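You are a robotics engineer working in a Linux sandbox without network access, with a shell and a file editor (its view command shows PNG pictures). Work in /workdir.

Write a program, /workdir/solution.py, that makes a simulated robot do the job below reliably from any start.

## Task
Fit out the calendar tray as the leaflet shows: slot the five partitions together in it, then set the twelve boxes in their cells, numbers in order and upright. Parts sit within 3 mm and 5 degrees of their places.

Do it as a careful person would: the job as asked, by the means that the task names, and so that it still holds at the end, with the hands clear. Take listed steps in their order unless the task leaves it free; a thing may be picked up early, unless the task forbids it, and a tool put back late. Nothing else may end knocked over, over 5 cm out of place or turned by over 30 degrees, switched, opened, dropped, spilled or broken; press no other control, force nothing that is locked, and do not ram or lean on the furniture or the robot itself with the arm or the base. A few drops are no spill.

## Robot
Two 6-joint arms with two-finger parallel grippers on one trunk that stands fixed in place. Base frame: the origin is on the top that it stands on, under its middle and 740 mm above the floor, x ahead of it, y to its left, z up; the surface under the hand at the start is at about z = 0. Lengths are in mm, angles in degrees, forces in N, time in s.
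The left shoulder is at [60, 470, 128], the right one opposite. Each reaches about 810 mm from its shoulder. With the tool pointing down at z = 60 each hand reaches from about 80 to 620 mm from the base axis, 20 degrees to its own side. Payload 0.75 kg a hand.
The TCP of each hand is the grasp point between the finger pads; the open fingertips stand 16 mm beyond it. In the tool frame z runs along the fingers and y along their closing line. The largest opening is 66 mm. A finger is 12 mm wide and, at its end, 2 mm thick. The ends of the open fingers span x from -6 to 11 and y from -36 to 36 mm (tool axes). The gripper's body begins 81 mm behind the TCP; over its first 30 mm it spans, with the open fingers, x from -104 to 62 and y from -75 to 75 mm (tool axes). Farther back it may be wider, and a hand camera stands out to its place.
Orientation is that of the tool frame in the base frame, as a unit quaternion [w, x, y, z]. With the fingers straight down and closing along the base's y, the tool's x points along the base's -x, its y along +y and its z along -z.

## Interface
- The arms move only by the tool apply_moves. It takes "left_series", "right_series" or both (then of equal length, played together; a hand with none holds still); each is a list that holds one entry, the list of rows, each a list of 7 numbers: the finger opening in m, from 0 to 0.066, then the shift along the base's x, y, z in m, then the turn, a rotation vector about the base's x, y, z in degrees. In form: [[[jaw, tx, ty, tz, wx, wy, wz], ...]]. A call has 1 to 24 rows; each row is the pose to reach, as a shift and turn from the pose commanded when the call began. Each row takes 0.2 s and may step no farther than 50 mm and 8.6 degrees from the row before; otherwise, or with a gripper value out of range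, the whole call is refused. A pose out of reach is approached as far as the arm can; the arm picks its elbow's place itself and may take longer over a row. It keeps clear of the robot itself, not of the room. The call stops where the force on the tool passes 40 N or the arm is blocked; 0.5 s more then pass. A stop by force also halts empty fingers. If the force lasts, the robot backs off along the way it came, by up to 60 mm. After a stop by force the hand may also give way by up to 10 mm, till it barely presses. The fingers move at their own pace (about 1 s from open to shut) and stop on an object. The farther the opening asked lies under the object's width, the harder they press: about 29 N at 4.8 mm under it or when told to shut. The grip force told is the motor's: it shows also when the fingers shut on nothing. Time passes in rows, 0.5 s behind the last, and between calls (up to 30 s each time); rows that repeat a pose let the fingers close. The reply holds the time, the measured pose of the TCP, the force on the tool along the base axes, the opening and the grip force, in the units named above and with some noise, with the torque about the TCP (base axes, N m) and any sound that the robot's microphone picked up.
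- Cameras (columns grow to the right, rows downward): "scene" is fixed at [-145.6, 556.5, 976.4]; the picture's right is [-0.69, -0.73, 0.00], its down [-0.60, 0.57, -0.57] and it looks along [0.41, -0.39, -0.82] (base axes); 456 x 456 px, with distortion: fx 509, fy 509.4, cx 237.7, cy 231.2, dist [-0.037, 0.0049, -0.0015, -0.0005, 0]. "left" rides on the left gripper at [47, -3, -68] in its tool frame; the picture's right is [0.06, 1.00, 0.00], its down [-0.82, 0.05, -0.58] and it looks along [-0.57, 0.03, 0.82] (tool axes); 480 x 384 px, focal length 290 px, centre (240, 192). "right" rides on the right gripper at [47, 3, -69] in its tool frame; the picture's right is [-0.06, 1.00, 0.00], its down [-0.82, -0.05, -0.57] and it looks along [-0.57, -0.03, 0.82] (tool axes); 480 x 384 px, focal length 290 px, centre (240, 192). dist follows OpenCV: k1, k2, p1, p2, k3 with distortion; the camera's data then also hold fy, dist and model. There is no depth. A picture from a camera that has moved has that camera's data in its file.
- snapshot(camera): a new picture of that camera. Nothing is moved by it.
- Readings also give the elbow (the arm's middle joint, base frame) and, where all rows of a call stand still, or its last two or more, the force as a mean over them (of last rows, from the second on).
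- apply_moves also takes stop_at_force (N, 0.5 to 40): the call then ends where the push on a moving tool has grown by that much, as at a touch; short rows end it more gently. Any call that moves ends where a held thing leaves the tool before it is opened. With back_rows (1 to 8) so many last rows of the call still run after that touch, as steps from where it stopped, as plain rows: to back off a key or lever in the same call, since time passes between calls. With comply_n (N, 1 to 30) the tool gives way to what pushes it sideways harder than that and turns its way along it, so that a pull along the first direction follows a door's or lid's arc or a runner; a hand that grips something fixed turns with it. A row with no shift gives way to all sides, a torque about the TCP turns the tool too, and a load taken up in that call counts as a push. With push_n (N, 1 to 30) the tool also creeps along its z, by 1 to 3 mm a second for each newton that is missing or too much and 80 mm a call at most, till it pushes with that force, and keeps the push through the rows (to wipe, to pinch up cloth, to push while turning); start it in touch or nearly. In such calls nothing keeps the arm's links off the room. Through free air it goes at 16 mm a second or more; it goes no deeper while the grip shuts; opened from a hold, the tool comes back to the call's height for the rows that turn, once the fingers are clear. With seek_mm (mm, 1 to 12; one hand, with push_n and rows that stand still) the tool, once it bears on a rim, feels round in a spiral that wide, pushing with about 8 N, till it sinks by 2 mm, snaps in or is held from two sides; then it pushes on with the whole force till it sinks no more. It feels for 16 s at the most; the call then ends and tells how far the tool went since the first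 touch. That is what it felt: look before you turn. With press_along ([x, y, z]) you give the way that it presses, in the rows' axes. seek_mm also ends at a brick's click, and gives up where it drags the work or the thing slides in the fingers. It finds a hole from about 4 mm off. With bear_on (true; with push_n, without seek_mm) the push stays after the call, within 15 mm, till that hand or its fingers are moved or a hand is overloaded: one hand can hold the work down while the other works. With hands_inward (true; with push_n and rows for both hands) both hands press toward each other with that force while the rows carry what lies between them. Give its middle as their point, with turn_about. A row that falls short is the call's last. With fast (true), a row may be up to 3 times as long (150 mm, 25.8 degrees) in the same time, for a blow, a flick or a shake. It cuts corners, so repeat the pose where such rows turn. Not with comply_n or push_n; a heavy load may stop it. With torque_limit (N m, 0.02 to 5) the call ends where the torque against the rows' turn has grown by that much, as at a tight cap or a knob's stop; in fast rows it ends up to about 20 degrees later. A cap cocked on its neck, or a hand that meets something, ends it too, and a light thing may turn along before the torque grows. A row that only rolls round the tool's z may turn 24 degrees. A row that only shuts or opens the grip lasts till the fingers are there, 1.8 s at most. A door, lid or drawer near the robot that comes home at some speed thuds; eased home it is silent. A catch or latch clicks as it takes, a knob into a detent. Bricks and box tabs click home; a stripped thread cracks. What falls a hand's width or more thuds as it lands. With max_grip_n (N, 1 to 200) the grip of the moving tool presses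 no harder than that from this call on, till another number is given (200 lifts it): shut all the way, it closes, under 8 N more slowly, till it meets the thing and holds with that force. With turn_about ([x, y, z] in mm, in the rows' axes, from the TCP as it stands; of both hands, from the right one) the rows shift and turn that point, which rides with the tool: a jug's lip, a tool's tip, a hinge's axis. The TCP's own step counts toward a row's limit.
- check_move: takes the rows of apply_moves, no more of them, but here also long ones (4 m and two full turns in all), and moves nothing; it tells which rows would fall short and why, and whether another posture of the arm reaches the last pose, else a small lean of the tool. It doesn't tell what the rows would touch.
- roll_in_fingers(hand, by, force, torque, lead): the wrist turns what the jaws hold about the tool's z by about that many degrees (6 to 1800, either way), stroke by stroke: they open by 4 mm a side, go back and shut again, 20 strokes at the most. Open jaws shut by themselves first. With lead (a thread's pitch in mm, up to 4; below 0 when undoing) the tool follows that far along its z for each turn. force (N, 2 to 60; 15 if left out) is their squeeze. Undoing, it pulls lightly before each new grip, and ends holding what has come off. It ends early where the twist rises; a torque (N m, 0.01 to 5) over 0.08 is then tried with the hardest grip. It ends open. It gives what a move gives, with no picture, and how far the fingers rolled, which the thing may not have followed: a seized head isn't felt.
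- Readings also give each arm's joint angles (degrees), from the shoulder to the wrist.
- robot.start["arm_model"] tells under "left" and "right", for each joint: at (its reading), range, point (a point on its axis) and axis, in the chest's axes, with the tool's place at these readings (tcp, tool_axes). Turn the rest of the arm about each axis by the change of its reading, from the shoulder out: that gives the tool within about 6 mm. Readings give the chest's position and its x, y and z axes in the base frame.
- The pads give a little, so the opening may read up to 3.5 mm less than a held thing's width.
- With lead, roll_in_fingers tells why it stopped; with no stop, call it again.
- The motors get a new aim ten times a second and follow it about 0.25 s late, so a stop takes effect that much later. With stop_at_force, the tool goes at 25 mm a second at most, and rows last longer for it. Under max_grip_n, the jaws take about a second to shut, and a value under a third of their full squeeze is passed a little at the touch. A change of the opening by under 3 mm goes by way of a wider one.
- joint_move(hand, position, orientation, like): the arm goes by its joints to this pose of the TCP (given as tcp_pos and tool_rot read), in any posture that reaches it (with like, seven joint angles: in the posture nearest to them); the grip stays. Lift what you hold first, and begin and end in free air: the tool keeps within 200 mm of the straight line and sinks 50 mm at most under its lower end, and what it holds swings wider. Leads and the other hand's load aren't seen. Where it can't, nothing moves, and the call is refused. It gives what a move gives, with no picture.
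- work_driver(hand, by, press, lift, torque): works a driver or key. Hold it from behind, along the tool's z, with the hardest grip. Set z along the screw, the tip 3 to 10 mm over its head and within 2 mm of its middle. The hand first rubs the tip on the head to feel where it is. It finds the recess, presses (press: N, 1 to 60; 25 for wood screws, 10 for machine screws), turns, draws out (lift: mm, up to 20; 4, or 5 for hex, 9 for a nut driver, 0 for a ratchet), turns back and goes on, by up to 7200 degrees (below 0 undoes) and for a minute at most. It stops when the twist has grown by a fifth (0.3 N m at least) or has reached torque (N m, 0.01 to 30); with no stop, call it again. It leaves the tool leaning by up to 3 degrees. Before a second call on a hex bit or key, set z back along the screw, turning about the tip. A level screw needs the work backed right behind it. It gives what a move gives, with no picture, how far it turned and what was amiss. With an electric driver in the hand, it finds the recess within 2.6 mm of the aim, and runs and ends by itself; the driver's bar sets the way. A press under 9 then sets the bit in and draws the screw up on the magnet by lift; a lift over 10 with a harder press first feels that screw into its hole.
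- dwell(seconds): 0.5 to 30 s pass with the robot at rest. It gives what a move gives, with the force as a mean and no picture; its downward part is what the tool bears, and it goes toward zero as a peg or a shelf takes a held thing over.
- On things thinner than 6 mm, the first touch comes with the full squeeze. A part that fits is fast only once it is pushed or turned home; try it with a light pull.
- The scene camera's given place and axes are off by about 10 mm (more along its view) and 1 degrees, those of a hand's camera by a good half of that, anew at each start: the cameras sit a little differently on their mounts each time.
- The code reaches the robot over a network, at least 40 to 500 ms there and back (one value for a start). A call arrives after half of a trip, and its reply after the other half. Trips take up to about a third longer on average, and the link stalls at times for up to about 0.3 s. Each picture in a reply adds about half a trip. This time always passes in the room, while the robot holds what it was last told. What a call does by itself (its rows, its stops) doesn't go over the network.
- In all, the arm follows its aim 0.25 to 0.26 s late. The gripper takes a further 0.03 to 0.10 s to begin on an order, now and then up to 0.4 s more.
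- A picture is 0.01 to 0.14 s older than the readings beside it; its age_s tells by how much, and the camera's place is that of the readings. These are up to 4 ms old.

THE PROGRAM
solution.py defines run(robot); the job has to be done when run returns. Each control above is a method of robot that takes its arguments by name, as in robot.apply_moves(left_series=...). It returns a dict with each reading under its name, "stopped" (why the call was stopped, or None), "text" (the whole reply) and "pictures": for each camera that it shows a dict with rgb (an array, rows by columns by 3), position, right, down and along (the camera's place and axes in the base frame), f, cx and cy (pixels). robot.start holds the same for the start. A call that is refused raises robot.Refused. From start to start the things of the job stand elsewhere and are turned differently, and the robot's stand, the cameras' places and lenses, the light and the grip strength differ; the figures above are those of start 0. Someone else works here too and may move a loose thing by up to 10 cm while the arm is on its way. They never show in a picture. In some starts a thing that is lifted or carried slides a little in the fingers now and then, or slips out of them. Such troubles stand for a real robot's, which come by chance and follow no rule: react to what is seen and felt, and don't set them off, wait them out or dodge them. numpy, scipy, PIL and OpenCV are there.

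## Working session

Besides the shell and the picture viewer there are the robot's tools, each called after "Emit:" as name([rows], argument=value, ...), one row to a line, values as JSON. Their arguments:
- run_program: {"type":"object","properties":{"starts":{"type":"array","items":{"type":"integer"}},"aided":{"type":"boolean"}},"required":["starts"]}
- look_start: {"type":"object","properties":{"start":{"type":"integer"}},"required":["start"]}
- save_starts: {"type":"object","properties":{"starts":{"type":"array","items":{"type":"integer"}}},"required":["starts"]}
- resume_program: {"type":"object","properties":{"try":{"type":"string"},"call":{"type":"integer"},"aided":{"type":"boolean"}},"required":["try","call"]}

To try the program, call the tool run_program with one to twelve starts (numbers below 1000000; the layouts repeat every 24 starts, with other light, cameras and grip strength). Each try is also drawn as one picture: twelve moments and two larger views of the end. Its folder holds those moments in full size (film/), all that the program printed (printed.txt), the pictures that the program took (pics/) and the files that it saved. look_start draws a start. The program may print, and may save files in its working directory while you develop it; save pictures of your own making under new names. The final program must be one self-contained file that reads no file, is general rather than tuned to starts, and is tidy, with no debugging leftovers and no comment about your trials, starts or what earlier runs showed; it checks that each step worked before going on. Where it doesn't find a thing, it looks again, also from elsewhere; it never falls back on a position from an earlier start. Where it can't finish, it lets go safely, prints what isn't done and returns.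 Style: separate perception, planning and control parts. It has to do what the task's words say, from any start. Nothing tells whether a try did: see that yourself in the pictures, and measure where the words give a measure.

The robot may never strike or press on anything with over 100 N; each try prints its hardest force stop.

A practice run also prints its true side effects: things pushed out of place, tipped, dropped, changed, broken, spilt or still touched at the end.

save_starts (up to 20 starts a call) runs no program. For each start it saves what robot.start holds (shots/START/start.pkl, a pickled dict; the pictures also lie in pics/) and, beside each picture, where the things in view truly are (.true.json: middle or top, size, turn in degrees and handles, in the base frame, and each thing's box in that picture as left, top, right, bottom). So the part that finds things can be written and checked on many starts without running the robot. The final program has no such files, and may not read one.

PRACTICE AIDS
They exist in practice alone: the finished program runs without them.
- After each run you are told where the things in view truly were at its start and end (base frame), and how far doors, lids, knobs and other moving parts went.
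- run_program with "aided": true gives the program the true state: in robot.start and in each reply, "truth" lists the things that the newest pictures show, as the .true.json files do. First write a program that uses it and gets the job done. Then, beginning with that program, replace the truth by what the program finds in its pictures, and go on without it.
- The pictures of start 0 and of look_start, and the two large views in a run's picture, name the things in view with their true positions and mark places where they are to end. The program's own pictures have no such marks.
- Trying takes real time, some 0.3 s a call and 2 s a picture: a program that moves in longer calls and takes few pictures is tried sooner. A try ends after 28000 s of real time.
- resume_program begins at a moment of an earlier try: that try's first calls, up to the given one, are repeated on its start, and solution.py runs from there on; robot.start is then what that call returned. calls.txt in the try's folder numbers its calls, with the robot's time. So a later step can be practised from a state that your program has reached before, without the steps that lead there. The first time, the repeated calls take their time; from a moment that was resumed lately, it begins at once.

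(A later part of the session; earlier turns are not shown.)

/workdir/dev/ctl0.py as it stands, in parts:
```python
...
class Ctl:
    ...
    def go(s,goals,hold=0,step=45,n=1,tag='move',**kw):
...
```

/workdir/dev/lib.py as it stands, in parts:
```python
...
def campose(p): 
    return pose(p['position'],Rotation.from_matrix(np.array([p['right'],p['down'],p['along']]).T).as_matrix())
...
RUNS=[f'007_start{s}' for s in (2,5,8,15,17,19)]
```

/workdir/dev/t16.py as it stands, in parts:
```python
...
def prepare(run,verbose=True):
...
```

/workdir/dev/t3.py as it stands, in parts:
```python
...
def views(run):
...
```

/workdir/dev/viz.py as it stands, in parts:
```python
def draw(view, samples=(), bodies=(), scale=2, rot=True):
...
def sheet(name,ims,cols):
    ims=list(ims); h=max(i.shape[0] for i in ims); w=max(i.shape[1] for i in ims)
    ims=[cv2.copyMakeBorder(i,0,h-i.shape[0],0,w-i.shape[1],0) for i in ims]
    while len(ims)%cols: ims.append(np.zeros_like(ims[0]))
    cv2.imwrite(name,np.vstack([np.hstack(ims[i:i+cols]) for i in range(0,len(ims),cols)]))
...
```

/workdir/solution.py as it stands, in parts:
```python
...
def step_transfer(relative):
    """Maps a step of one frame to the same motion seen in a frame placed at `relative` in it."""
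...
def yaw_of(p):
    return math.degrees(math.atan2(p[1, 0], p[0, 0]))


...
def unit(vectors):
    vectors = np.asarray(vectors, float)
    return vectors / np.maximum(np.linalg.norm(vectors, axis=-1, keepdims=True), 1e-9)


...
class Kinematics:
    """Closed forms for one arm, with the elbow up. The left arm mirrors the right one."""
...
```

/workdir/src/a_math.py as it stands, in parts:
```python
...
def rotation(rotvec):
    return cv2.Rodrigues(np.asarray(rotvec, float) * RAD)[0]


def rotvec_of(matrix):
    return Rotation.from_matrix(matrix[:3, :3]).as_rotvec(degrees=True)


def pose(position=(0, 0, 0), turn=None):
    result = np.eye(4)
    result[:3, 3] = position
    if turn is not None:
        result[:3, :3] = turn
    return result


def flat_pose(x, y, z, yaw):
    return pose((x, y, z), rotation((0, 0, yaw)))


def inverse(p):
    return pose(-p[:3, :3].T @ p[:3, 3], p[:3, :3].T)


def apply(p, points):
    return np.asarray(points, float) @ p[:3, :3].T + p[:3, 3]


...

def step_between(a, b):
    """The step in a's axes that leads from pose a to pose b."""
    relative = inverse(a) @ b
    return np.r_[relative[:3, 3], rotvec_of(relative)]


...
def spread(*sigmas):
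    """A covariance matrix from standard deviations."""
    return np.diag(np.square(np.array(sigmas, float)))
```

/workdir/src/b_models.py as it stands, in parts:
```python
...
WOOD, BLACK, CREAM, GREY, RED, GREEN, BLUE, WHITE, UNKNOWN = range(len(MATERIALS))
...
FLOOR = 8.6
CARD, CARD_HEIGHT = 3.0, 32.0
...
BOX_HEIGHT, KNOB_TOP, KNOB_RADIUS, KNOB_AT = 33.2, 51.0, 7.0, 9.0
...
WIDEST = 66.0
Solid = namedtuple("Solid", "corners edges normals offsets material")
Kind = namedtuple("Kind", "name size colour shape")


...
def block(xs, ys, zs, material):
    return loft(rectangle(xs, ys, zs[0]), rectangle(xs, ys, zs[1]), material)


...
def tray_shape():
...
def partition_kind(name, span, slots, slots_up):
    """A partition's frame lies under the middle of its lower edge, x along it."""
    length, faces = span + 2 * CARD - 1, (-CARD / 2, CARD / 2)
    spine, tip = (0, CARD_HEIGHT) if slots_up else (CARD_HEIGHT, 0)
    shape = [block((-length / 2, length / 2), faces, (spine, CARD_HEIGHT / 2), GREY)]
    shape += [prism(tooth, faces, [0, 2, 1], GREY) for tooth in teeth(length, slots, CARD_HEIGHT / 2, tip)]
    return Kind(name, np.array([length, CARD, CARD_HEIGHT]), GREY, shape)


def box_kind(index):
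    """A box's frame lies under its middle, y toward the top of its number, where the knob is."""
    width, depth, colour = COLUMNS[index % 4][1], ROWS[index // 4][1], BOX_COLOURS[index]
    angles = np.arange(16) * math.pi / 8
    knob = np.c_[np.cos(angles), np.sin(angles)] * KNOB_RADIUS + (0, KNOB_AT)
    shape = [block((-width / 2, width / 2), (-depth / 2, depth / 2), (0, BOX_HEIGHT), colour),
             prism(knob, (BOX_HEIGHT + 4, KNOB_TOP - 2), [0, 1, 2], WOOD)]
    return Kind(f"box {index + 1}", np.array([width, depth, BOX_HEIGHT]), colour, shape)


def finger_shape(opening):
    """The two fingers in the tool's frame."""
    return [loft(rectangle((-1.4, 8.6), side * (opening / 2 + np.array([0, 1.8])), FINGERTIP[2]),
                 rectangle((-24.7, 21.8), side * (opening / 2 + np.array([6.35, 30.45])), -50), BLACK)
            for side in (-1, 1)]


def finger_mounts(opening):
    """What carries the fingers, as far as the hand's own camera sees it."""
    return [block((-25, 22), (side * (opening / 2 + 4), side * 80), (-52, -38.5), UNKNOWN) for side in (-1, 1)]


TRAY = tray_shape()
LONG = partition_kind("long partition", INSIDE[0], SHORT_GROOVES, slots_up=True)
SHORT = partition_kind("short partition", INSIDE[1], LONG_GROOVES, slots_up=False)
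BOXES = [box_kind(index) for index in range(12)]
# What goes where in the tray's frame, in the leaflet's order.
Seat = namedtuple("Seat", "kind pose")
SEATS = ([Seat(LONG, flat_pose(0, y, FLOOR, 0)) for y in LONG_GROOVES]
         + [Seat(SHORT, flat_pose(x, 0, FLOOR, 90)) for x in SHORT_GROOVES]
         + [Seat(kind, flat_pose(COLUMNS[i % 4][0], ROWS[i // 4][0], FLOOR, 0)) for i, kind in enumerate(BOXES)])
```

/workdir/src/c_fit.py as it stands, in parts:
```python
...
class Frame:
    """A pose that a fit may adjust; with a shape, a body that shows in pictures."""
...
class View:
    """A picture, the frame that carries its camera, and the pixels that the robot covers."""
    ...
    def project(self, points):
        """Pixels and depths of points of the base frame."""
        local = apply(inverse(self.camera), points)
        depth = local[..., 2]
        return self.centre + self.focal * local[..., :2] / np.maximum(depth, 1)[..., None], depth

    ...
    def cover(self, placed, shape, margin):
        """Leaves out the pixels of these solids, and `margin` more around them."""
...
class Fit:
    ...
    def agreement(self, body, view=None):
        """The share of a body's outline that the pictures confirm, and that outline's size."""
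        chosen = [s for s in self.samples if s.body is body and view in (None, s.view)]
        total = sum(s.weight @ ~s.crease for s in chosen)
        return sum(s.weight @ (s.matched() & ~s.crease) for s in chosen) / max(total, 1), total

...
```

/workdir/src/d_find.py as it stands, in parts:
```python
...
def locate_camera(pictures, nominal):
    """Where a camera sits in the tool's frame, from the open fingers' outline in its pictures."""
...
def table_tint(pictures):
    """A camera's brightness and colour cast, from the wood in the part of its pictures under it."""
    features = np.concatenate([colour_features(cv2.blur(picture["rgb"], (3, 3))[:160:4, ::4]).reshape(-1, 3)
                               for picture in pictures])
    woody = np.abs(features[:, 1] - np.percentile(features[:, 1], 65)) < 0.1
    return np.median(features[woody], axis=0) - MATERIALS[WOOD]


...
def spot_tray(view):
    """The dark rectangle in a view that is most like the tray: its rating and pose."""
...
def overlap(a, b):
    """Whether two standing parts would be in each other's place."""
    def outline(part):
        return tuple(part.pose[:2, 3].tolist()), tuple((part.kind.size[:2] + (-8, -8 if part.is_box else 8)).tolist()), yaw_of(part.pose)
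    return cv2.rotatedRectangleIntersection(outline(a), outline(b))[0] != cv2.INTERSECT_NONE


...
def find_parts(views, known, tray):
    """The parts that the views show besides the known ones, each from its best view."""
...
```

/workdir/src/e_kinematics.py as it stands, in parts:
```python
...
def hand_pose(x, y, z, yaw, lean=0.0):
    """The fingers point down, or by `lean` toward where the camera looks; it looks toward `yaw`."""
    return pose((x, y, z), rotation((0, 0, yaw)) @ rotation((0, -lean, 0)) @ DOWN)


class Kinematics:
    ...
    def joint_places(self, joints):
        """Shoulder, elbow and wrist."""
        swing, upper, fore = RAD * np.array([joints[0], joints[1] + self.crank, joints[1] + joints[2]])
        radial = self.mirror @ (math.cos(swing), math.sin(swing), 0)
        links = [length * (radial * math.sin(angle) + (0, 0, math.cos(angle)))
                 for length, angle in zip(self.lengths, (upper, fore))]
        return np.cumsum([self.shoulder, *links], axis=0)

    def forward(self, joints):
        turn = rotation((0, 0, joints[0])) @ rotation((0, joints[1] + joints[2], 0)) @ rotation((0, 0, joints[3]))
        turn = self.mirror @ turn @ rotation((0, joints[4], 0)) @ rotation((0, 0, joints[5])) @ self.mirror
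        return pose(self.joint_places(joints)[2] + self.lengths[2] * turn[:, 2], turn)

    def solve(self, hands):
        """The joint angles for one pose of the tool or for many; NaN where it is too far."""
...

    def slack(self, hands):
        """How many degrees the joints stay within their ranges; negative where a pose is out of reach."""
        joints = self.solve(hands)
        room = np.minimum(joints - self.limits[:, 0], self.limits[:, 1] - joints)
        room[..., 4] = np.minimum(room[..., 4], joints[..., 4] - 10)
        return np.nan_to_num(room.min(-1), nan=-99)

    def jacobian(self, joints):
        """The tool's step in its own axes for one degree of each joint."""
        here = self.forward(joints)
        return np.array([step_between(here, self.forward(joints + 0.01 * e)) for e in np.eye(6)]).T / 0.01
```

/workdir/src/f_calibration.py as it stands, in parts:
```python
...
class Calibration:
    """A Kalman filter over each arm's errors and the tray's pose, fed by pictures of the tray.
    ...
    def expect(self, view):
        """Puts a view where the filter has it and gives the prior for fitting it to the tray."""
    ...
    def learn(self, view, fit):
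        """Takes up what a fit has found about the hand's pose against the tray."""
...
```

View /workdir/view/a.png

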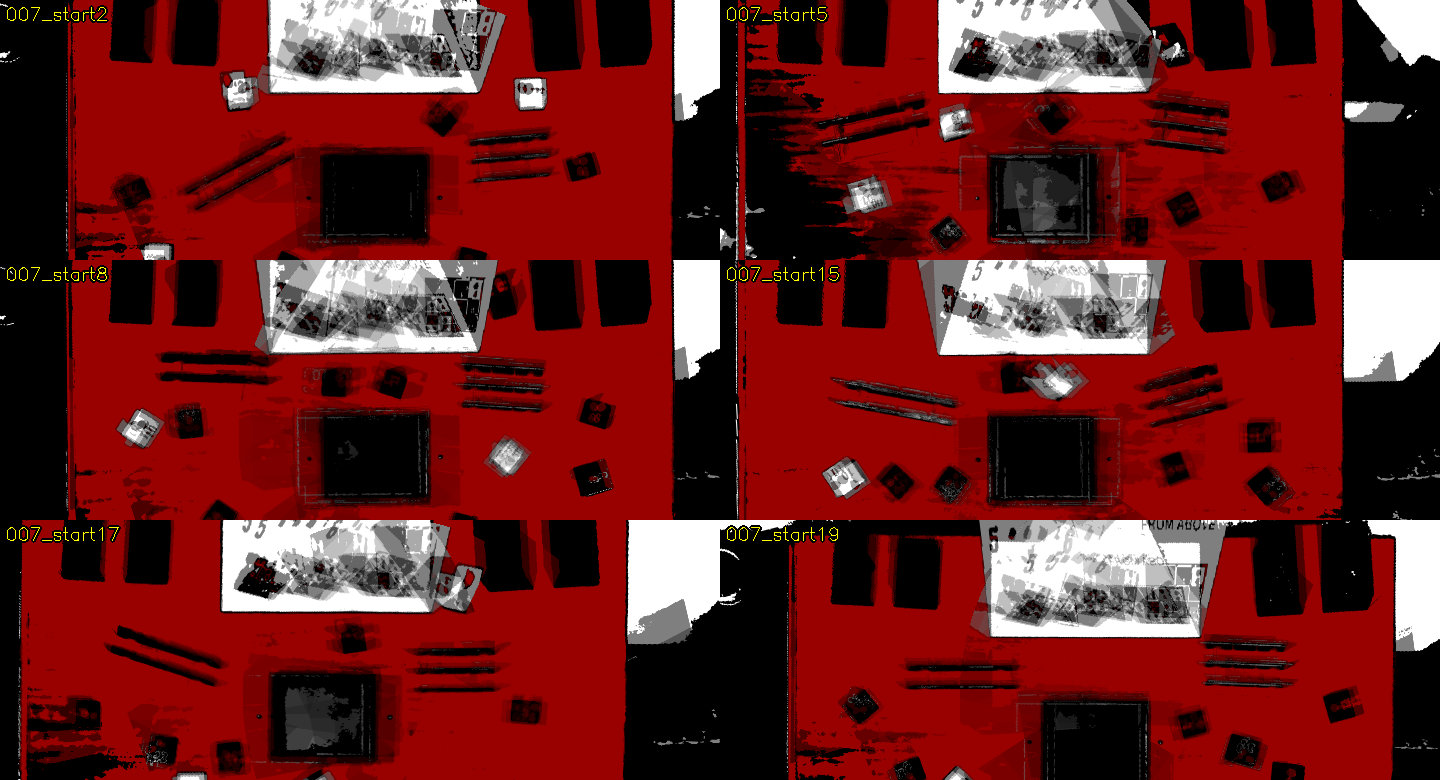

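View /workdir/view/b.png

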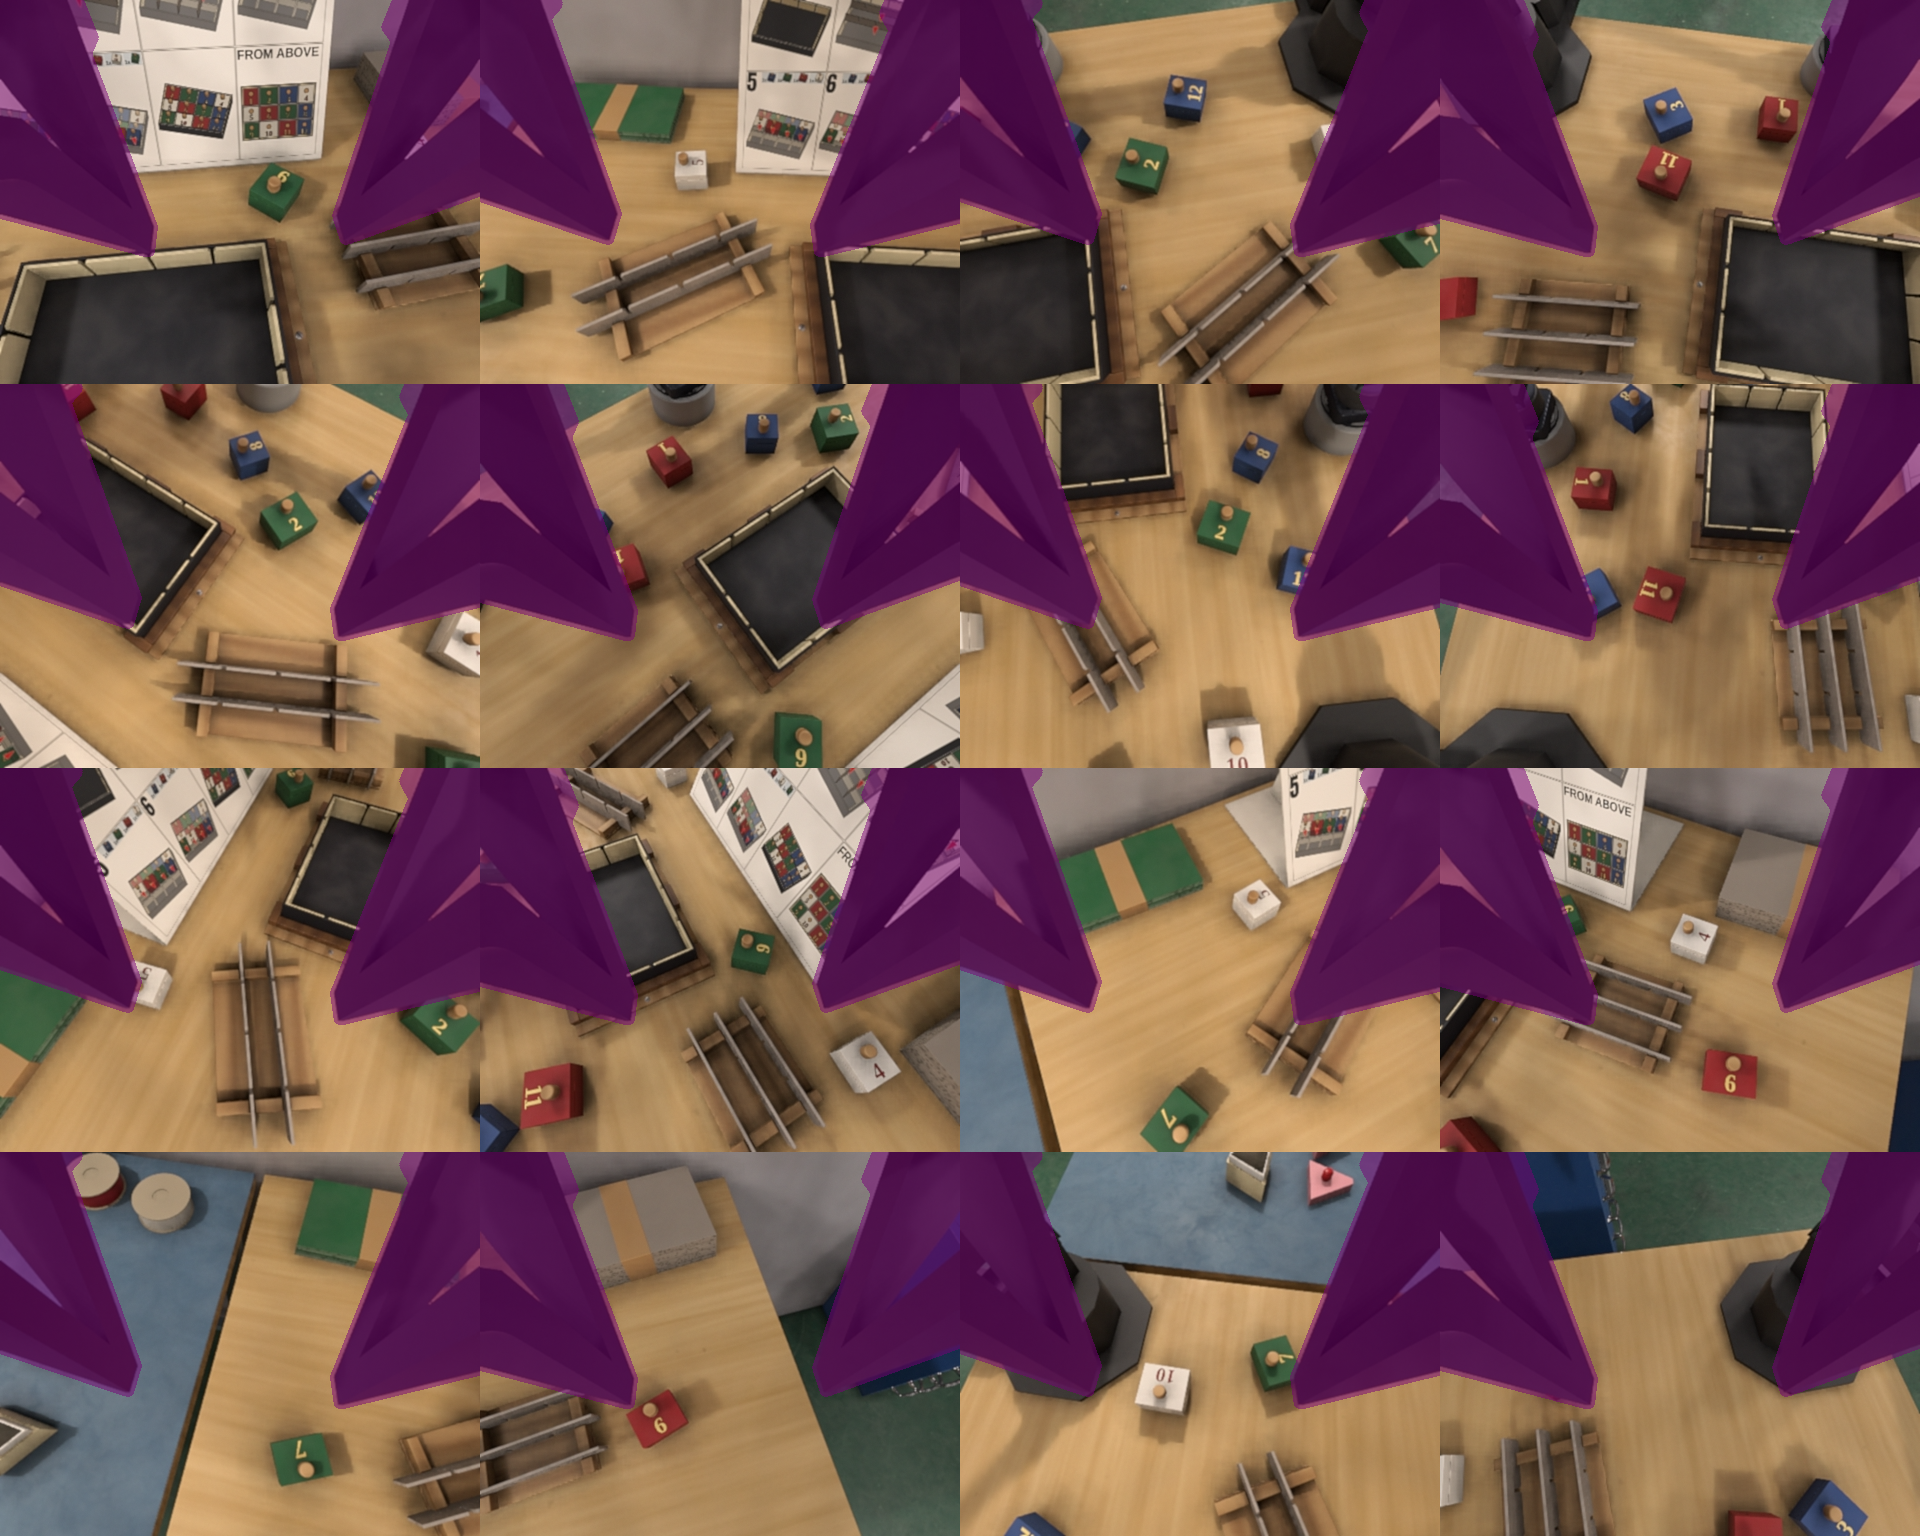

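```bash
cd /workdir; cat > dev/t19.py <<'E'
__name__='x'
exec(open('/workdir/dev/t16.py').read())
for run in RUNS[:4]:
    V,cal=prepare(run,False)
    W=[v for v in V if v.tag in('start','snap survey','snap tray')]
    L=Frame(cal.tray.pose@pose((0,210,0),rotation((-20,0,0))),[block((-210,210),(0,2),(0,297),WHITE)])
    f=Fit([(v,L,[L,cal.tray]) for v in W],[Prior(L,L.pose,spread(8,8,1,5,.2,2))]).run(30)
    r=inverse(cal.tray.pose)@L.pose
    print(run,r[:3,3],rotvec_of(r),f.agreement(L))
    st=pickle.load(open(f'runs/{run}/log.pkl','rb'))[0][1]; p=st['pictures']['scene']
    v=View(p,Frame(campose(p)),np.eye(4))
sheet('view/a.png',[draw(v,bodies=[L,cal.tray],scale=1.5)]+[draw(v,f.samples,[L],scale=1.5) for v in W[:2]],3)
E
python dev/t19.py
```

```text
007_start2 [ -0.25 207.34   4.31] [-29.08   0.1    0.03] (np.float64(0.9688173708782777), np.float64(763.6665966802983))
007_start5 [  0.26 207.88   3.44] [-29.39  -0.06   0.12] (np.float64(0.8460061283842478), np.float64(823.1467137667811))
007_start8 [  0.17 207.61   4.11] [-29.57   0.1   -0.08] (np.float64(0.9029573689122306), np.float64(782.2852653609558))
007_start15 [  0.23 207.19   4.04] [-29.19  -0.14  -0.05] (np.float64(0.9004797686653874), np.float64(732.6472491694018))
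```

View /workdir/view/a.png

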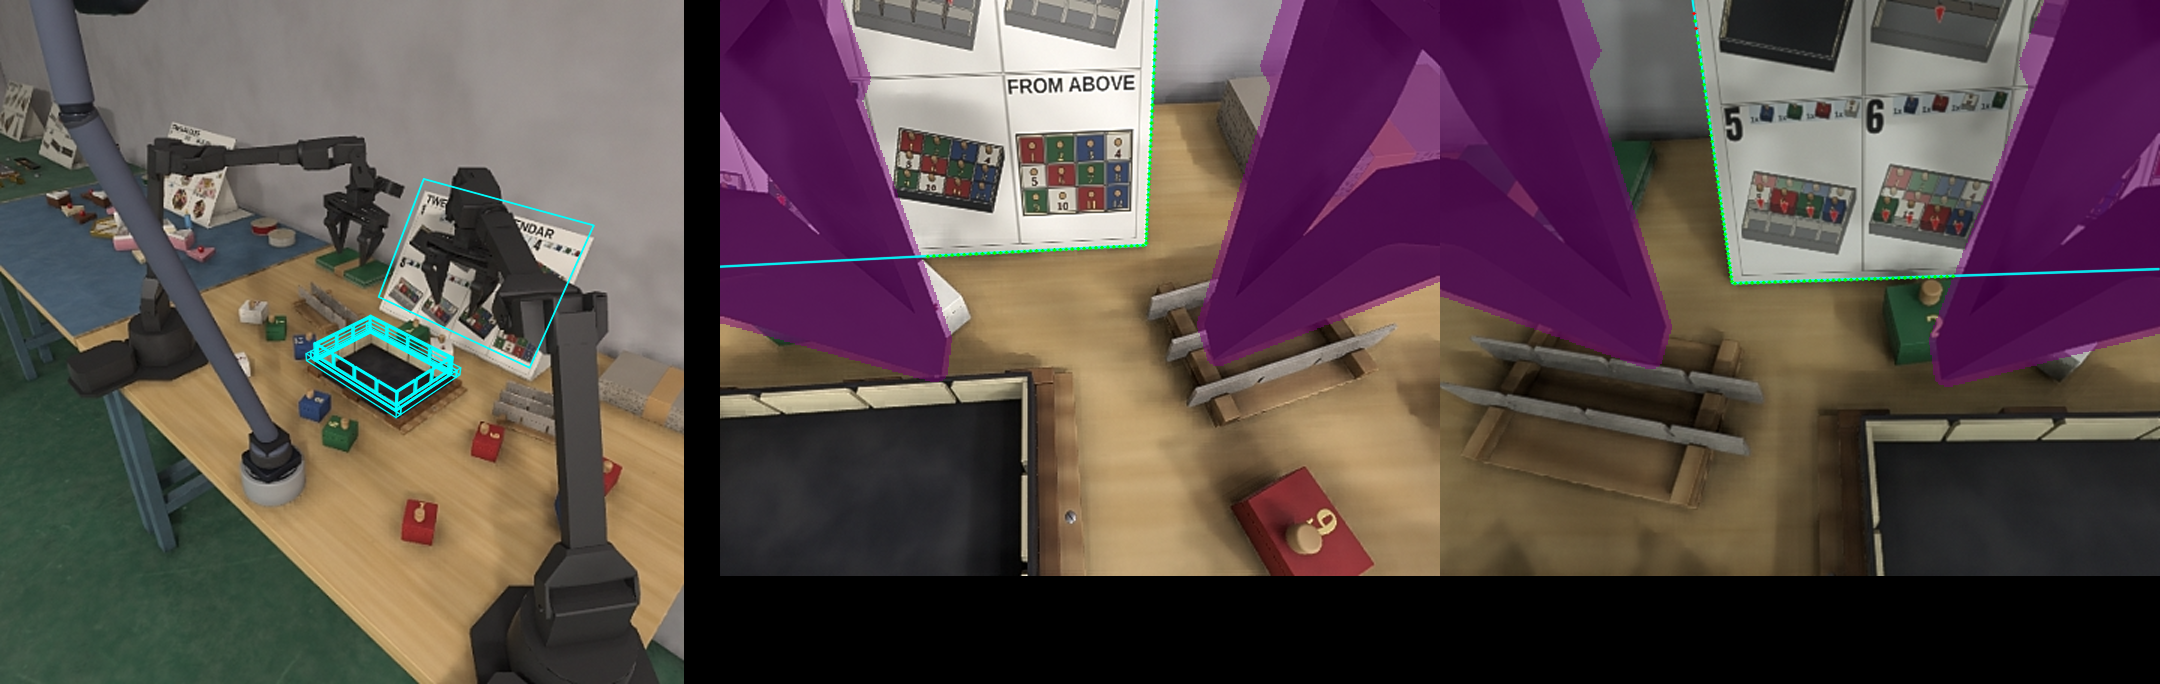

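```bash
cd /workdir; git mv 2>/dev/null; mv src/e_kinematics.py src/f_kinematics.py; mv src/f_calibration.py src/e_calibration.py
python - <<'E'
import re
p='/workdir/src/f_kinematics.py'; s=open(p).read()
s=s.replace('''    def slack(self, hands):
        """How many degrees the joints stay within their ranges; negative where a pose is out of reach."""
        joints = self.solve(hands)
        room''','''    def slack(self, joints):
        """How many degrees the joints stay within their ranges; negative where a pose is out of reach."""
        room''')
i=s.index('    def jacobian(self, joints):')
s=s[:i].rstrip()+'''

    def sweep(self, start, goal, shares):
        """Poses on the way between two: the tool swings round the shoulder and turns as the joints would."""
        ends = np.array([start, goal])
        joints = self.solve(ends)
        x, y, z = (ends[:, :3, 3] - self.shoulder).T
        states = np.c_[np.hypot(x, y), np.arctan2(y, x), z, joints]
        return [pose(self.shoulder + (radius * math.cos(angle), radius * math.sin(angle), height),
                     self.forward(between)[:3, :3])
                for radius, angle, height, *between in states[0] + np.outer(shares, states[1] - states[0])]
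'''
open(p,'w').write(s)
p='/workdir/src/a_math.py'; s=open(p).read()
s=s.replace('''def step_between(a, b):''','''def shifted(p, shift):
    """The pose, or the poses, after a shift along the base's axes."""
    return pose(shift) @ p


def raised(p, height):
    return shifted(p, (0, 0, height))


def turned_about(point, rotvec):
    return pose(point, rotation(rotvec)) @ pose(-np.asarray(point, float))


def difference(a, b):
    """The shift and the turn, both in the base's axes, that lead from pose a to pose b."""
    return np.r_[b[:3, 3] - a[:3, 3], rotvec_of(b[:3, :3] @ a[:3, :3].T)]


def displaced(p, change):
    return pose(p[:3, 3] + change[:3], rotation(change[3:]) @ p[:3, :3])


def step_between(a, b):''')
open(p,'w').write(s.rstrip()+'\n')
p='/workdir/src/b_models.py'; s=open(p).read()
s=s.replace('''TRAY = tray_shape()
''','''GRIPPER_BODY = [block((-104, 62), (-75, 75), (-150, -81), UNKNOWN), block((-45, 45), (-45, 45), (-240, -150), UNKNOWN)]
TRAY = tray_shape()
LEAFLET = [block((-210, 210), (0, 2), (0, 297), WHITE)]
''')
open(p,'w').write(s)
E
cat > src/g_planning.py <<'E'


# =====================================================================================
# Planning: grips, routes and viewpoints
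# =====================================================================================

PINCH = np.array([3.0, 0.0, 9.0])
TRAVEL_HEIGHT = 82.0
CLUTTER_HEIGHT = FLOOR + KNOB_TOP
ROW_SHIFT, ROW_TURN = 42.0, 7.5

Grips = namedtuple("Grips", "hands costs")
Move = namedtuple("Move", "arm grip target seat")


def open_for(kind):
    """The opening with which the fingers come and go."""
    return 18.0 if kind.colour == GREY else 32.0


def grips_of(kind):
    """The hand's poses in a part's frame: on a box's knob, or on a partition's upper edge."""
    leans = range(-30, 31, 5)
    if kind.colour == GREY:
        spots = (-45, -30, -15, 15, 30, 45) if kind is LONG else (-50, -6, 0, 6, 50)
        options = [(x, 0, CARD_HEIGHT - 6, yaw, lean) for x in spots for yaw in (0, 180) for lean in leans]
    else:
        options = [(0, KNOB_AT, KNOB_TOP - 7 + abs(lean) / 25, yaw, lean) for yaw in range(0, 360, 10) for lean in leans]
    return Grips(np.array([hand_pose(*option) @ pose(-PINCH) for option in options]),
                 np.array([(x / 40) ** 2 + ((lean + 5) / 15) ** 2 for x, _, _, _, lean in options]))


def edge_points(shape, spacing):
    edges = np.concatenate([solid.edges for solid in shape])
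    return np.concatenate([np.linspace(a, b, 2 + int(np.linalg.norm(b - a) / spacing))[:-1] for a, b in edges])


def in_rows(way):
    """Cuts a way, given as a function of the shares done, into steps that fit a row each."""
    trial = way(np.linspace(0, 1, 7))
    steps = np.array([difference(a, b) for a, b in zip(trial, trial[1:])]).reshape(-1, 2, 3)
    count = math.ceil(len(steps) * np.max(np.linalg.norm(steps, axis=2) / (ROW_SHIFT, ROW_TURN)) + 1e-6)
    return way(np.arange(1, count + 1) / count)


def straight(start, goal, rows=1):
    change = difference(start, goal)
    count = max(rows, math.ceil(np.max(np.linalg.norm(change.reshape(2, 3), axis=1) / (ROW_SHIFT, ROW_TURN))))
    return [displaced(start, change * (i + 1) / count) for i in range(count)]


class Obstacles:
    """The faces of many convex solids, to measure how far points keep from them."""

    def __init__(self, bodies):
        solids = [(body.pose, solid) for body in bodies for solid in body.shape]
        self.normals = np.concatenate([solid.normals @ placed[:3, :3].T for placed, solid in solids])
        self.offsets = np.concatenate([solid.offsets + solid.normals @ placed[:3, :3].T @ placed[:3, 3]
                                       for placed, solid in solids])
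        self.starts = np.cumsum([0] + [len(solid.offsets) for _, solid in solids[:-1]])

    def distance(self, points):
        return np.maximum.reduceat(points @ self.normals.T - self.offsets, self.starts, axis=1).min()


class Planner:
    """Chooses how the arms take, carry and watch the parts. All poses are true ones."""

    BODY_POINTS = edge_points(GRIPPER_BODY, 30)

    def __init__(self, arms, world):
        self.arms, self.world = arms, world
        self.grips = {kind.name: grips_of(kind) for kind in (LONG, SHORT, *BOXES)}

    def _slack(self, arm, hands):
        return arm.kinematics.slack(self.world.calibration.joints(arm.side, hands))

    def _obstacles(self, arm, beside=None, hands=()):
        """All that an arm must keep clear of, save one part; `hands` are poses of the other hand."""
        bodies = [body for body in self.world.bodies() if body not in (beside, arm.load)]
        gripper = GRIPPER_BODY + finger_shape(WIDEST)
        return Obstacles(bodies + self.world.surroundings() + [Frame(hand, gripper) for hand in hands])

    def _room(self, arm, hand, points, obstacles):
        """How far the given points of the hand, and with a margin the bulk of the arm, keep clear."""
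        body = apply(hand, self.BODY_POINTS)
        forearm = np.linspace(*arm.kinematics.joint_places(arm.kinematics.solve(hand))[1:], 6)
        return min(obstacles.distance(apply(hand, points)), obstacles.distance(body) - 8,
                   body[:, 2].min() - CLUTTER_HEIGHT - 8, obstacles.distance(forearm) - 50)

    def _costs(self, arm, kind, places):
        """For each of these places of a part and each grip, how awkward it is; infinite if out of reach."""
        grips = self.grips[kind.name]
        hands = np.asarray(places)[:, None] @ grips.hands
        slack = np.minimum(self._slack(arm, hands), self._slack(arm, raised(hands, TRAVEL_HEIGHT)))
        return np.where(slack > 3, grips.costs / 2 + 2 * np.exp(-slack / 8), np.inf)

    def _leg(self, part, start, target):
        """The best cost, arm and grip that take a part from one place to another; None if there is none."""
        costs = np.array([self._costs(arm, part.kind, [start, target]).sum(0) for arm in self.arms])
        fingers = edge_points(finger_shape(open_for(part.kind)), 5)
        obstacles = self._obstacles(self.arms[0], beside=part)
        for side, index in zip(*np.unravel_index(np.argsort(costs, axis=None), costs.shape)):
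            arm, grip = self.arms[side], self.grips[part.kind.name].hands[index]
            if np.isinf(costs[side, index]):
                break
            if all(self._room(arm, place @ grip, fingers, obstacles) > 2.5 for place in (start, target)):
                return costs[side, index], arm, grip
        return None

    def _stopovers(self, part, seat):
        """Where a part may wait for a new grip: a partition in free grooves, a box on the bare table."""
        if not part.is_box:
            return [(self.world.place_of(other), other) for other in self.world.free_seats()
                    if other.kind is part.kind and other is not seat and other is not part.seat]
        return [(flat_pose(x, y, 0, yaw), None) for x, y in self.world.bare_spots(part) for yaw in range(0, 360, 30)]

    def next_move(self, part, seat):
        """Takes a part to its seat if one easy grip does it, or else to a stopover; None if nothing does."""
        target = self.world.place_of(seat)
        direct = self._leg(part, part.pose, target)
        best, bar = (Move(*direct[1:], target, seat), direct[0] - 3) if direct else (None, np.inf)
        stopovers = self._stopovers(part, seat) if bar > 0 else []
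        if stopovers:
            places = [part.pose, target] + [place for place, _ in stopovers]
            costs = np.array([self._costs(arm, part.kind, places) for arm in self.arms])
            totals = sum((costs[:, end, None] + costs[:, 2:]).min((0, 2)) for end in (0, 1))
            totals += [np.linalg.norm(place[:2, 3] - target[:2, 3]) / 1000 for place, _ in stopovers]
            for index in np.argsort(totals)[:40]:
                if totals[index] >= bar:
                    break
                place, groove = stopovers[index]
                first, second = self._leg(part, part.pose, place), self._leg(part, place, target)
                if first and second and first[0] + second[0] < bar:
                    return Move(*first[1:], place, groove)
        return best

    def _carried_points(self, arm):
        points = edge_points(finger_shape(arm.opening), 12)
        if arm.load:
            points = np.vstack([points, apply(inverse(arm.grip), edge_points(arm.load.shape[:1], 20)),
                                apply(inverse(arm.grip), edge_points(arm.load.shape, 300))])
        return points

    def aloft(self, arm, hand, height=TRAVEL_HEIGHT):
        """The pose lifted, if need be, till the fingers and their load are at this height."""
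        return raised(hand, max(0, height - apply(hand, self._carried_points(arm))[:, 2].min()))

    def route(self, arm, goal):
        """The rows that lift the hand, take it over everything and lower it to the goal; None if blocked."""
        kinematics, start, points = arm.kinematics, self.world.hand(arm), self._carried_points(arm)
        obstacles = self._obstacles(arm, hands=[self.world.hand(other) for other in self.arms if other is not arm])
        for extra, by_hub in itertools.product((0, 30, 70), (False, True)):
            first, last = (self.aloft(arm, hand, TRAVEL_HEIGHT + extra) for hand in (start, goal))
            corners = [first, *(self._at_hub(arm, hand) for hand in (first, last) if by_hub), last]
            if np.isnan(kinematics.solve(np.array(corners))).any():
                continue
            over = [hand for a, b in zip(corners, corners[1:])
                    for hand in in_rows(lambda shares: kinematics.sweep(a, b, shares))]
            needed = min(12, *(self._room(arm, hand, points, obstacles) - 2 for hand in (first, last)))
            if (self._slack(arm, np.array(over)).min() > min(0, self._slack(arm, start)) - 1
                    and all(self._room(arm, hand, points, obstacles) > max(needed, 0) for hand in over)):
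                return straight(start, first) + over + straight(last, goal)
        return None

    @staticmethod
    def _at_hub(arm, hand):
        """The hand as it is turned on the wrist, drawn back to the open space before the shoulder."""
        joints = arm.kinematics.solve(hand)
        hub = arm.kinematics.forward(np.array([35, 0, 85, *joints[3:]]))
        return raised(hub, max(hand[2, 3], 170) - hub[2, 3])

    def viewpoint(self, arm, point, options, hands=()):
        """The first of the options (bearing, slope, distance) from which an open hand can look at a point."""
        obstacles, fingers = self._obstacles(arm, hands=hands), edge_points(finger_shape(WIDEST), 12)
        for bearing, slope, distance in options:
            turn = hand_pose(0, 0, 0, bearing, 72 - slope)[:3, :3]
            camera = point - distance * rotation((0, 0, bearing)) @ rotation((0, slope, 0))[:, 0]
            hand = pose(camera - turn @ arm.mount[:3, 3], turn)
            if (self._slack(arm, hand) > 8 and self.aloft(arm, hand)[2, 3] == hand[2, 3]
                    and self._room(arm, hand, fingers, obstacles) > 25):
                yield hand
E
```

```text
(no output)
```

```bash
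cd /workdir; python - <<'E'
p='/workdir/src/b_models.py'; s=open(p).read()
s=s.replace('''Kind = namedtuple("Kind", "name size colour shape")
''','''

class Kind:
    def __init__(self, name, size, colour, shape):
        self.name, self.size, self.colour, self.shape = name, np.array(size), colour, shape


class Seat:
    """A kind of part's place, in the tray's frame."""

    def __init__(self, kind, placed):
        self.kind, self.pose = kind, placed
''')
s=s.replace('''Seat = namedtuple("Seat", "kind pose")
''','').replace("np.array([length, CARD, CARD_HEIGHT])","(length, CARD, CARD_HEIGHT)").replace("np.array([width, depth, BOX_HEIGHT])","(width, depth, BOX_HEIGHT)")
open(p,'w').write(s)
p='/workdir/src/g_planning.py'; s=open(p).read()
s=s.replace("{kind.name: grips_of(kind)","{kind: grips_of(kind)").replace("self.grips[kind.name]","self.grips[kind]").replace("self.grips[part.kind.name]","self.grips[part.kind]")
open(p,'w').write(s)
p='/workdir/src/e_calibration.py'; s=open(p).read()
s=s.rstrip()+'''

    def anchor(self):
        """Takes the tray's pose as exact from now on, so that all else is known against it."""
        shared = self.covariance[:, -6:]
        self.covariance = self.covariance - shared @ np.linalg.solve(shared[-6:], shared.T)
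'''
open(p,'w').write(s)
p='/workdir/src/d_find.py'; s=open(p).read()
s=s.replace('''    def outline(part):
        return tuple(part.pose[:2, 3].tolist()), tuple((part.kind.size[:2] + (-8, -8 if part.is_box else 8)).tolist()), yaw_of(part.pose)
    return cv2.rotatedRectangleIntersection(outline(a), outline(b))[0] != cv2.INTERSECT_NONE
''','''    outlines = [(part.pose[:2, 3].tolist(), (part.kind.size[:2] + (-8, -8 if part.is_box else 8)).tolist(),
                 yaw_of(part.pose)) for part in (a, b)]
    return cv2.rotatedRectangleIntersection(*outlines)[0] != cv2.INTERSECT_NONE
''')
open(p,'w').write(s)
E
cat > src/e_world.py <<'E'


# =====================================================================================
# Perception: what is known of the table
# =====================================================================================

class World:
    """The tray, the leaflet, the parts and the hands, as the pictures so far have shown them."""

    def __init__(self, arms):
        self.arms = arms
        self.calibration = Calibration({arm.side: arm.kinematics for arm in arms})
        self.tray, self.leaflet, self.parts = self.calibration.tray, None, []

    def hand(self, arm):
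        return self.calibration.hand(arm.side, arm.joints)

    def place_of(self, seat):
        return self.tray.pose @ seat.pose

    def free_seats(self):
        return [seat for seat in SEATS if all(part.seat is not seat for part in self.parts)]

    def bodies(self):
        return [self.tray, *self.parts]

    def surroundings(self):
        """The leaflet, the wall behind it, the robot's mast and the arms' bases."""
        posts = [((0, 0), 24, 900), ((0, 0), 42, 100), *((arm.kinematics.shoulder, 60, 160) for arm in self.arms)]
        fixed = [Frame(np.eye(4), [block((at[0] - half, at[0] + half), (at[1] - half, at[1] + half), (0, top), BLACK)
                                   for at, half, top in posts])]
        if self.leaflet:
            foot = flat_pose(*self.leaflet.pose[:2, 3], 0, yaw_of(self.leaflet.pose))
            fixed += [Frame(self.leaflet.pose, [block((-210, 210), (0, 150), (0, 297), WHITE)]),
                      Frame(foot, [block((-900, 900), (205, 500), (0, 900), GREY)])]
        return fixed

    def bare_spots(self, part):
        """Places before and behind the tray with room for a box."""
        obstacles = Obstacles([body for body in self.bodies() if body is not part] + self.surroundings())
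        spots = apply(self.tray.pose, [(x, y, 10) for x in range(-200, 201, 25) for y in (-190, -165, -140, 140, 160)])
        return [spot[:2] for spot in spots if obstacles.distance(spot[None]) > 44]

    def view(self, arm, picture):
        """A hand's picture, without what the hands hide."""
        view = View(picture, Frame(self.hand(arm)), arm.mount, arm.tint)
        view.side, view.joints = arm.side, arm.joints
        view.cover(view.carrier.pose, finger_shape(arm.opening) + finger_mounts(arm.opening), 4)
        for other in self.arms:
            if other is not arm and view.project(self.hand(other)[:3, 3])[1] > 150:
                view.cover(self.hand(other), finger_shape(other.opening), 4)
        return view

    def refresh(self, views):
        for view in views:
            view.carrier.pose = self.calibration.hand(view.side, view.joints)

    def fittings(self):
        """The tray and the partitions in it: what the hands are measured against."""
        return [self.tray, *(part for part in self.parts if part.seat and not part.is_box)]

    def calibrate(self, view):
        """Learns from a view of the tray where the hand is; tells whether the view confirmed the tray."""
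        fit = Fit([(view, body, self.bodies()) for body in self.fittings()], [self.calibration.expect(view)]).run(45)
        agreement, outline = fit.agreement(self.tray)
        if agreement > 0.7 and outline > 60:
            self.calibration.learn(view, fit)
        self.refresh([view])
        return agreement > 0.7 and outline > 60

    def find_tray(self, views):
        spotted = sorted(((*spot_tray(view), view) for view in views), key=lambda spot: -spot[0])
        for index, (_, self.tray.pose, view) in enumerate(spotted[:6]):
            if self.calibrate(view):
                for rating, _, other in spotted[index + 1:]:
                    if rating > 0.8:
                        self.calibrate(other)
                return True
        return False

    def find_leaflet(self, views):
        leaflet = Frame(self.tray.pose @ pose((0, 205, 4), rotation((-30, 0, 0))), LEAFLET)
        prior = Prior(leaflet, leaflet.pose, spread(15, 15, 1, 2, 0.2, 3))
        Fit([(view, leaflet, [leaflet, *self.bodies()]) for view in views], [prior]).run(40)
        self.leaflet = leaflet

    def follow(self, arm, views, leeway):
        """Fits the hands to the tray and the load to its hand, in which it may have slid by `leeway` mm."""
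        part, scene = arm.load, self.bodies()
        priors = [self.calibration.expect(view) for view in views]
        part.pose = views[0].carrier.pose @ inverse(arm.grip)
        sliding = (spread(leeway, 0.4, leeway, 0.5 * leeway, 2 * leeway, 2 * leeway) if part.is_box
                   else spread(leeway, 0.3, leeway, 0.5, leeway, 0.3))
        transfer = step_transfer(inverse(arm.grip @ pose(PINCH)))
        priors.append(Prior(part, inverse(arm.grip), transfer @ sliding @ transfer.T, views[0].carrier))
        fit = Fit([(view, body, scene) for view in views for body in (part, *self.fittings())], priors)
        fit.run(min(8 * leeway, 40))
        return fit
E
cat > src/h_control.py <<'E'


# =====================================================================================
# Control
# =====================================================================================

def tool_pose(reply, side):
    w, x, y, z = reply[f"{side}_tool_rot"]
    return pose(reply[f"{side}_tcp_pos"], Rotation.from_quat([x, y, z, w]).as_matrix())


def camera_pose(picture):
    axes = np.array([picture["right"], picture["down"], picture["along"]]).T
    return pose(picture["position"], Rotation.from_matrix(axes).as_matrix())


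class Arm:
    """One arm: what it was told, what it reads, and what it holds."""

    def __init__(self, side, start):
        self.side, self.sign = side, 1 if side == "right" else -1
        self.kinematics = Kinematics(start["arm_model"][side], start["chest position"])
        self.mount, self.tint = inverse(tool_pose(start, side)) @ camera_pose(start["pictures"][side]), 0
        self.take_readings(start)
        self.told, self.jaw, self.lag = self.read, WIDEST, np.zeros(6)
        self.load = self.grip = None

    def take_readings(self, reply):
        self.read = tool_pose(reply, self.side)
        self.joints = self.kinematics.solve(self.read)
        self.opening = reply[f"{self.side}_opening"]

    def row(self, goal):
        change = difference(self.told, goal)
        return [self.jaw / 1000, *(change[:3] / 1000).tolist(), *change[3:].tolist()]


class Driver:
    """Moves the arms and takes the pictures."""

    ROWS_A_CALL = 20
    RUN_UP = 18.0

    def __init__(self, robot, world):
        self.robot, self.world = robot, world

    def snapshot(self, arm):
        return self.robot.snapshot(camera=arm.side)["pictures"][arm.side]

    def look(self, arm):
        return self.world.view(arm, self.snapshot(arm))

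    def play(self, paths, **options):
        """Runs arms through poses in terms of their readings; gives the reason if that was stopped."""
        count = max(len(path) for path in paths.values())
        for first in range(0, count, self.ROWS_A_CALL):
            series = {}
            for arm, path in paths.items():
                rows = (path + path[-1:] * count)[first:min(first + self.ROWS_A_CALL, count)]
                series[f"{arm.side}_series"] = [[arm.row(goal) for goal in rows]]
                arm.told = rows[-1]
            reply = self.robot.apply_moves(**series, **options)
            for arm in self.world.arms:
                arm.take_readings(reply)
            if reply["stopped"]:
                for arm in paths:
                    arm.told = arm.read
                return reply["stopped"]
        return None

    def reading_for(self, arm, hand):
        """What the arm reads when its hand truly has this pose."""
        return arm.kinematics.forward(self.world.calibration.joints(arm.side, hand))

    def _through(self, arm, corners):
        corners = [arm.told, *corners]
        return [row for a, b in zip(corners, corners[1:]) for row in straight(a, b)]

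    def _run_up(self, arm, aim):
        """From above and a little aside, so that the joints' friction acts the same way each time."""
        x, y, _ = unit((aim[:3, 3] - arm.kinematics.shoulder) * (1, 1, 0))
        start = shifted(aim, (-7 * y, 7 * x, self.RUN_UP))
        return [start, shifted(aim, (0, 0, self.RUN_UP / 2)), shifted(aim, (0, 0, self.RUN_UP / 4)), aim, aim]

    def travel(self, routes):
        """Takes arms along routes of true poses."""
        return self.play({arm: self._through(arm, [self.reading_for(arm, hand) for hand in route + route[-1:]])
                          for arm, route in routes.items()})

    def settle(self, arm, hand, points, tolerance):
        """Brings points of the tool's frame to where this true pose has them; gives the miss that is left."""
        goal = self.reading_for(arm, hand)
        for _ in range(7):
            if self.play({arm: self._through(arm, self._run_up(arm, displaced(goal, arm.lag)))}):
                return np.inf
            miss = np.abs((apply(arm.read, points) - apply(goal, points)) * (1, 1, 0.4)).max()
            if miss < tolerance:
                break
            arm.lag = arm.lag + difference(arm.read, goal)
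        return miss

    def shift(self, arm, shift, pace=5.0, **options):
        """Moves the aim in a straight line, by `pace` mm a row."""
        goal = shifted(arm.told, shift)
        return self.play({arm: straight(arm.told, goal, math.ceil(np.linalg.norm(shift) / pace)) + [goal]}, **options)

    def set_jaw(self, arm, opening):
        arm.jaw = opening
        return self.play({arm: [arm.told] * 3})
E
cat > dev/wrap.py <<'E'


# ---------------- dev wrapper ----------------
import pickle,time,sys,os,io,traceback
np.set_printoptions(linewidth=200,suppress=True,precision=2)
LOG=open('dev.txt','w') if not globals().get('OFFLINE') else sys.stdout
def say(*a): print(*a,file=LOG,flush=True)
def _ids():
    G=globals(); d={id(v):k for k,v in G.items() if isinstance(v,type) and v.__module__==Frame.__module__}
    for k in ('LONG','SHORT','TRAY','LEAFLET'): d[id(G[k])]=k
    for k in ('BOXES','SEATS'):
        for i,v in enumerate(G[k]): d[id(v)]=f'{k}[{i}]'
    return d
def dump(obj,name):
    ids=_ids()
    class P(pickle.Pickler):
        def persistent_id(s,o): return 'ROBOT' if isinstance(o,Spy) else ids.get(id(o))
    with open(name,'wb') as f: P(f).dump(obj)
def undump(name,robot=None):
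    class U(pickle.Unpickler):
        def persistent_load(s,k): return robot if k=='ROBOT' else eval(k)
    return U(open(name,'rb')).load()
class Spy:
    def __init__(s,robot,n=0): s.r=robot; s.start=robot.start; s.Refused=robot.Refused; s.log=[('start',{},robot.start)]; s.n=n; s.truth={}; s.last=robot.start
    def __getattr__(s,name):
        def call(**kw):
            s.n+=1; rep=getattr(s.r,name)(**kw); s.log.append((name,kw,rep))
            if 'time_s' in rep: s.last=rep
            if rep.get('truth'): s.truth=rep['truth']
            if rep.get('stopped'): say(f'   [{s.n}] STOPPED',rep['stopped'])
            t=rep.get('text','')
            for l in t.split('\n'):
                if l and not l.startswith(('time_s','left_','right_','chest','truth')) and name!='snapshot': say(f'   [{s.n}] text:',l[:200])
            return rep
        return call
    def save(s): pickle.dump(s.log,open('log.pkl','wb'))
E
cat > dev/e5.py <<'E'
SURVEY=[(300,-190,-165,-20),(340,-170,150,-20),(220,-270,100,-20),(380,-270,70,-10),(380,-390,30,-10),(360,-510,-10,-15),(260,-350,-95,-15)]
def sided(arm,x,y,z,yaw,lean=0): return hand_pose(x,y*arm.sign,z,yaw*arm.sign,lean)
class Job:
    def __init__(s,robot):
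        s.arms=[Arm(h,robot.start) for h in ('left','right')]; s.world=World(s.arms); s.driver=Driver(robot,s.world); s.planner=Planner(s.arms,s.world)
        s.world.tray.pose=pose((0,0,-100))
    def go(s,goals):
        R={a:s.planner.route(a,g) for a,g in goals.items()}
        assert all(R.values()),goals
        return s.driver.travel(R)
    def survey(s):
        shots=[]
        s.go({a:sided(a,320,-250,280,0) for a in s.arms})
        for x,y,yaw,lean in SURVEY:
            s.go({a:sided(a,x,y,280,yaw,lean) for a in s.arms})
            shots+=[(a,a.joints,s.driver.snapshot(a)) for a in s.arms]
        s.go({a:sided(a,250,-350,240,0) for a in s.arms})
        for a in s.arms:
            P=[p for b,_,p in shots if b is a]; ag,a.mount=locate_camera(P,a.mount); a.tint=table_tint(P); say('mount',ag,a.mount[:3,3])
        V=[]
        for a,q,p in shots:
            v=s.world.view(a,p); v.joints=q; V.append(v)
        s.world.refresh(V); say('tray',s.world.find_tray(V),s.world.tray.pose[:3,3])
        for a in s.arms:
            for p in [(220,-60,190,40,0),(320,-90,150,90,5),(390,-90,170,130,0),(290,-20,120,0,0)]:
                s.go({a:sided(a,*p)}); say(s.world.calibrate(s.driver.look(a)))
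            s.go({a:sided(a,250,-350,240,0)})
        s.world.calibration.anchor(); s.world.refresh(V); s.world.find_leaflet(V)
        s.world.parts=find_parts(V,[],s.world.tray)
        for p in s.world.parts: say(p.kind.name,p.pose[:3,3],round(yaw_of(p.pose)),round(p.agreement,2))
def run(robot):
    r=Spy(robot)
    try:
        j=Job(r); j.survey(); dump((r.n,j),'ck_survey.pkl'); print('calls',r.n)
    finally: r.save()
E
cat > dev/mk.sh <<'E'
#!/bin/bash
cd /workdir; cat src/*.py dev/wrap.py "$@" > solution.py; python -m pyflakes solution.py 2>/dev/null; python -c "import ast;ast.parse(open('solution.py').read())"
E
chmod +x dev/mk.sh; dev/mk.sh dev/e5.py; ls src
```

```text
a_math.py
b_models.py
c_fit.py
d_find.py
e_calibration.py
e_world.py
f_kinematics.py
g_planning.py
h_control.py
```

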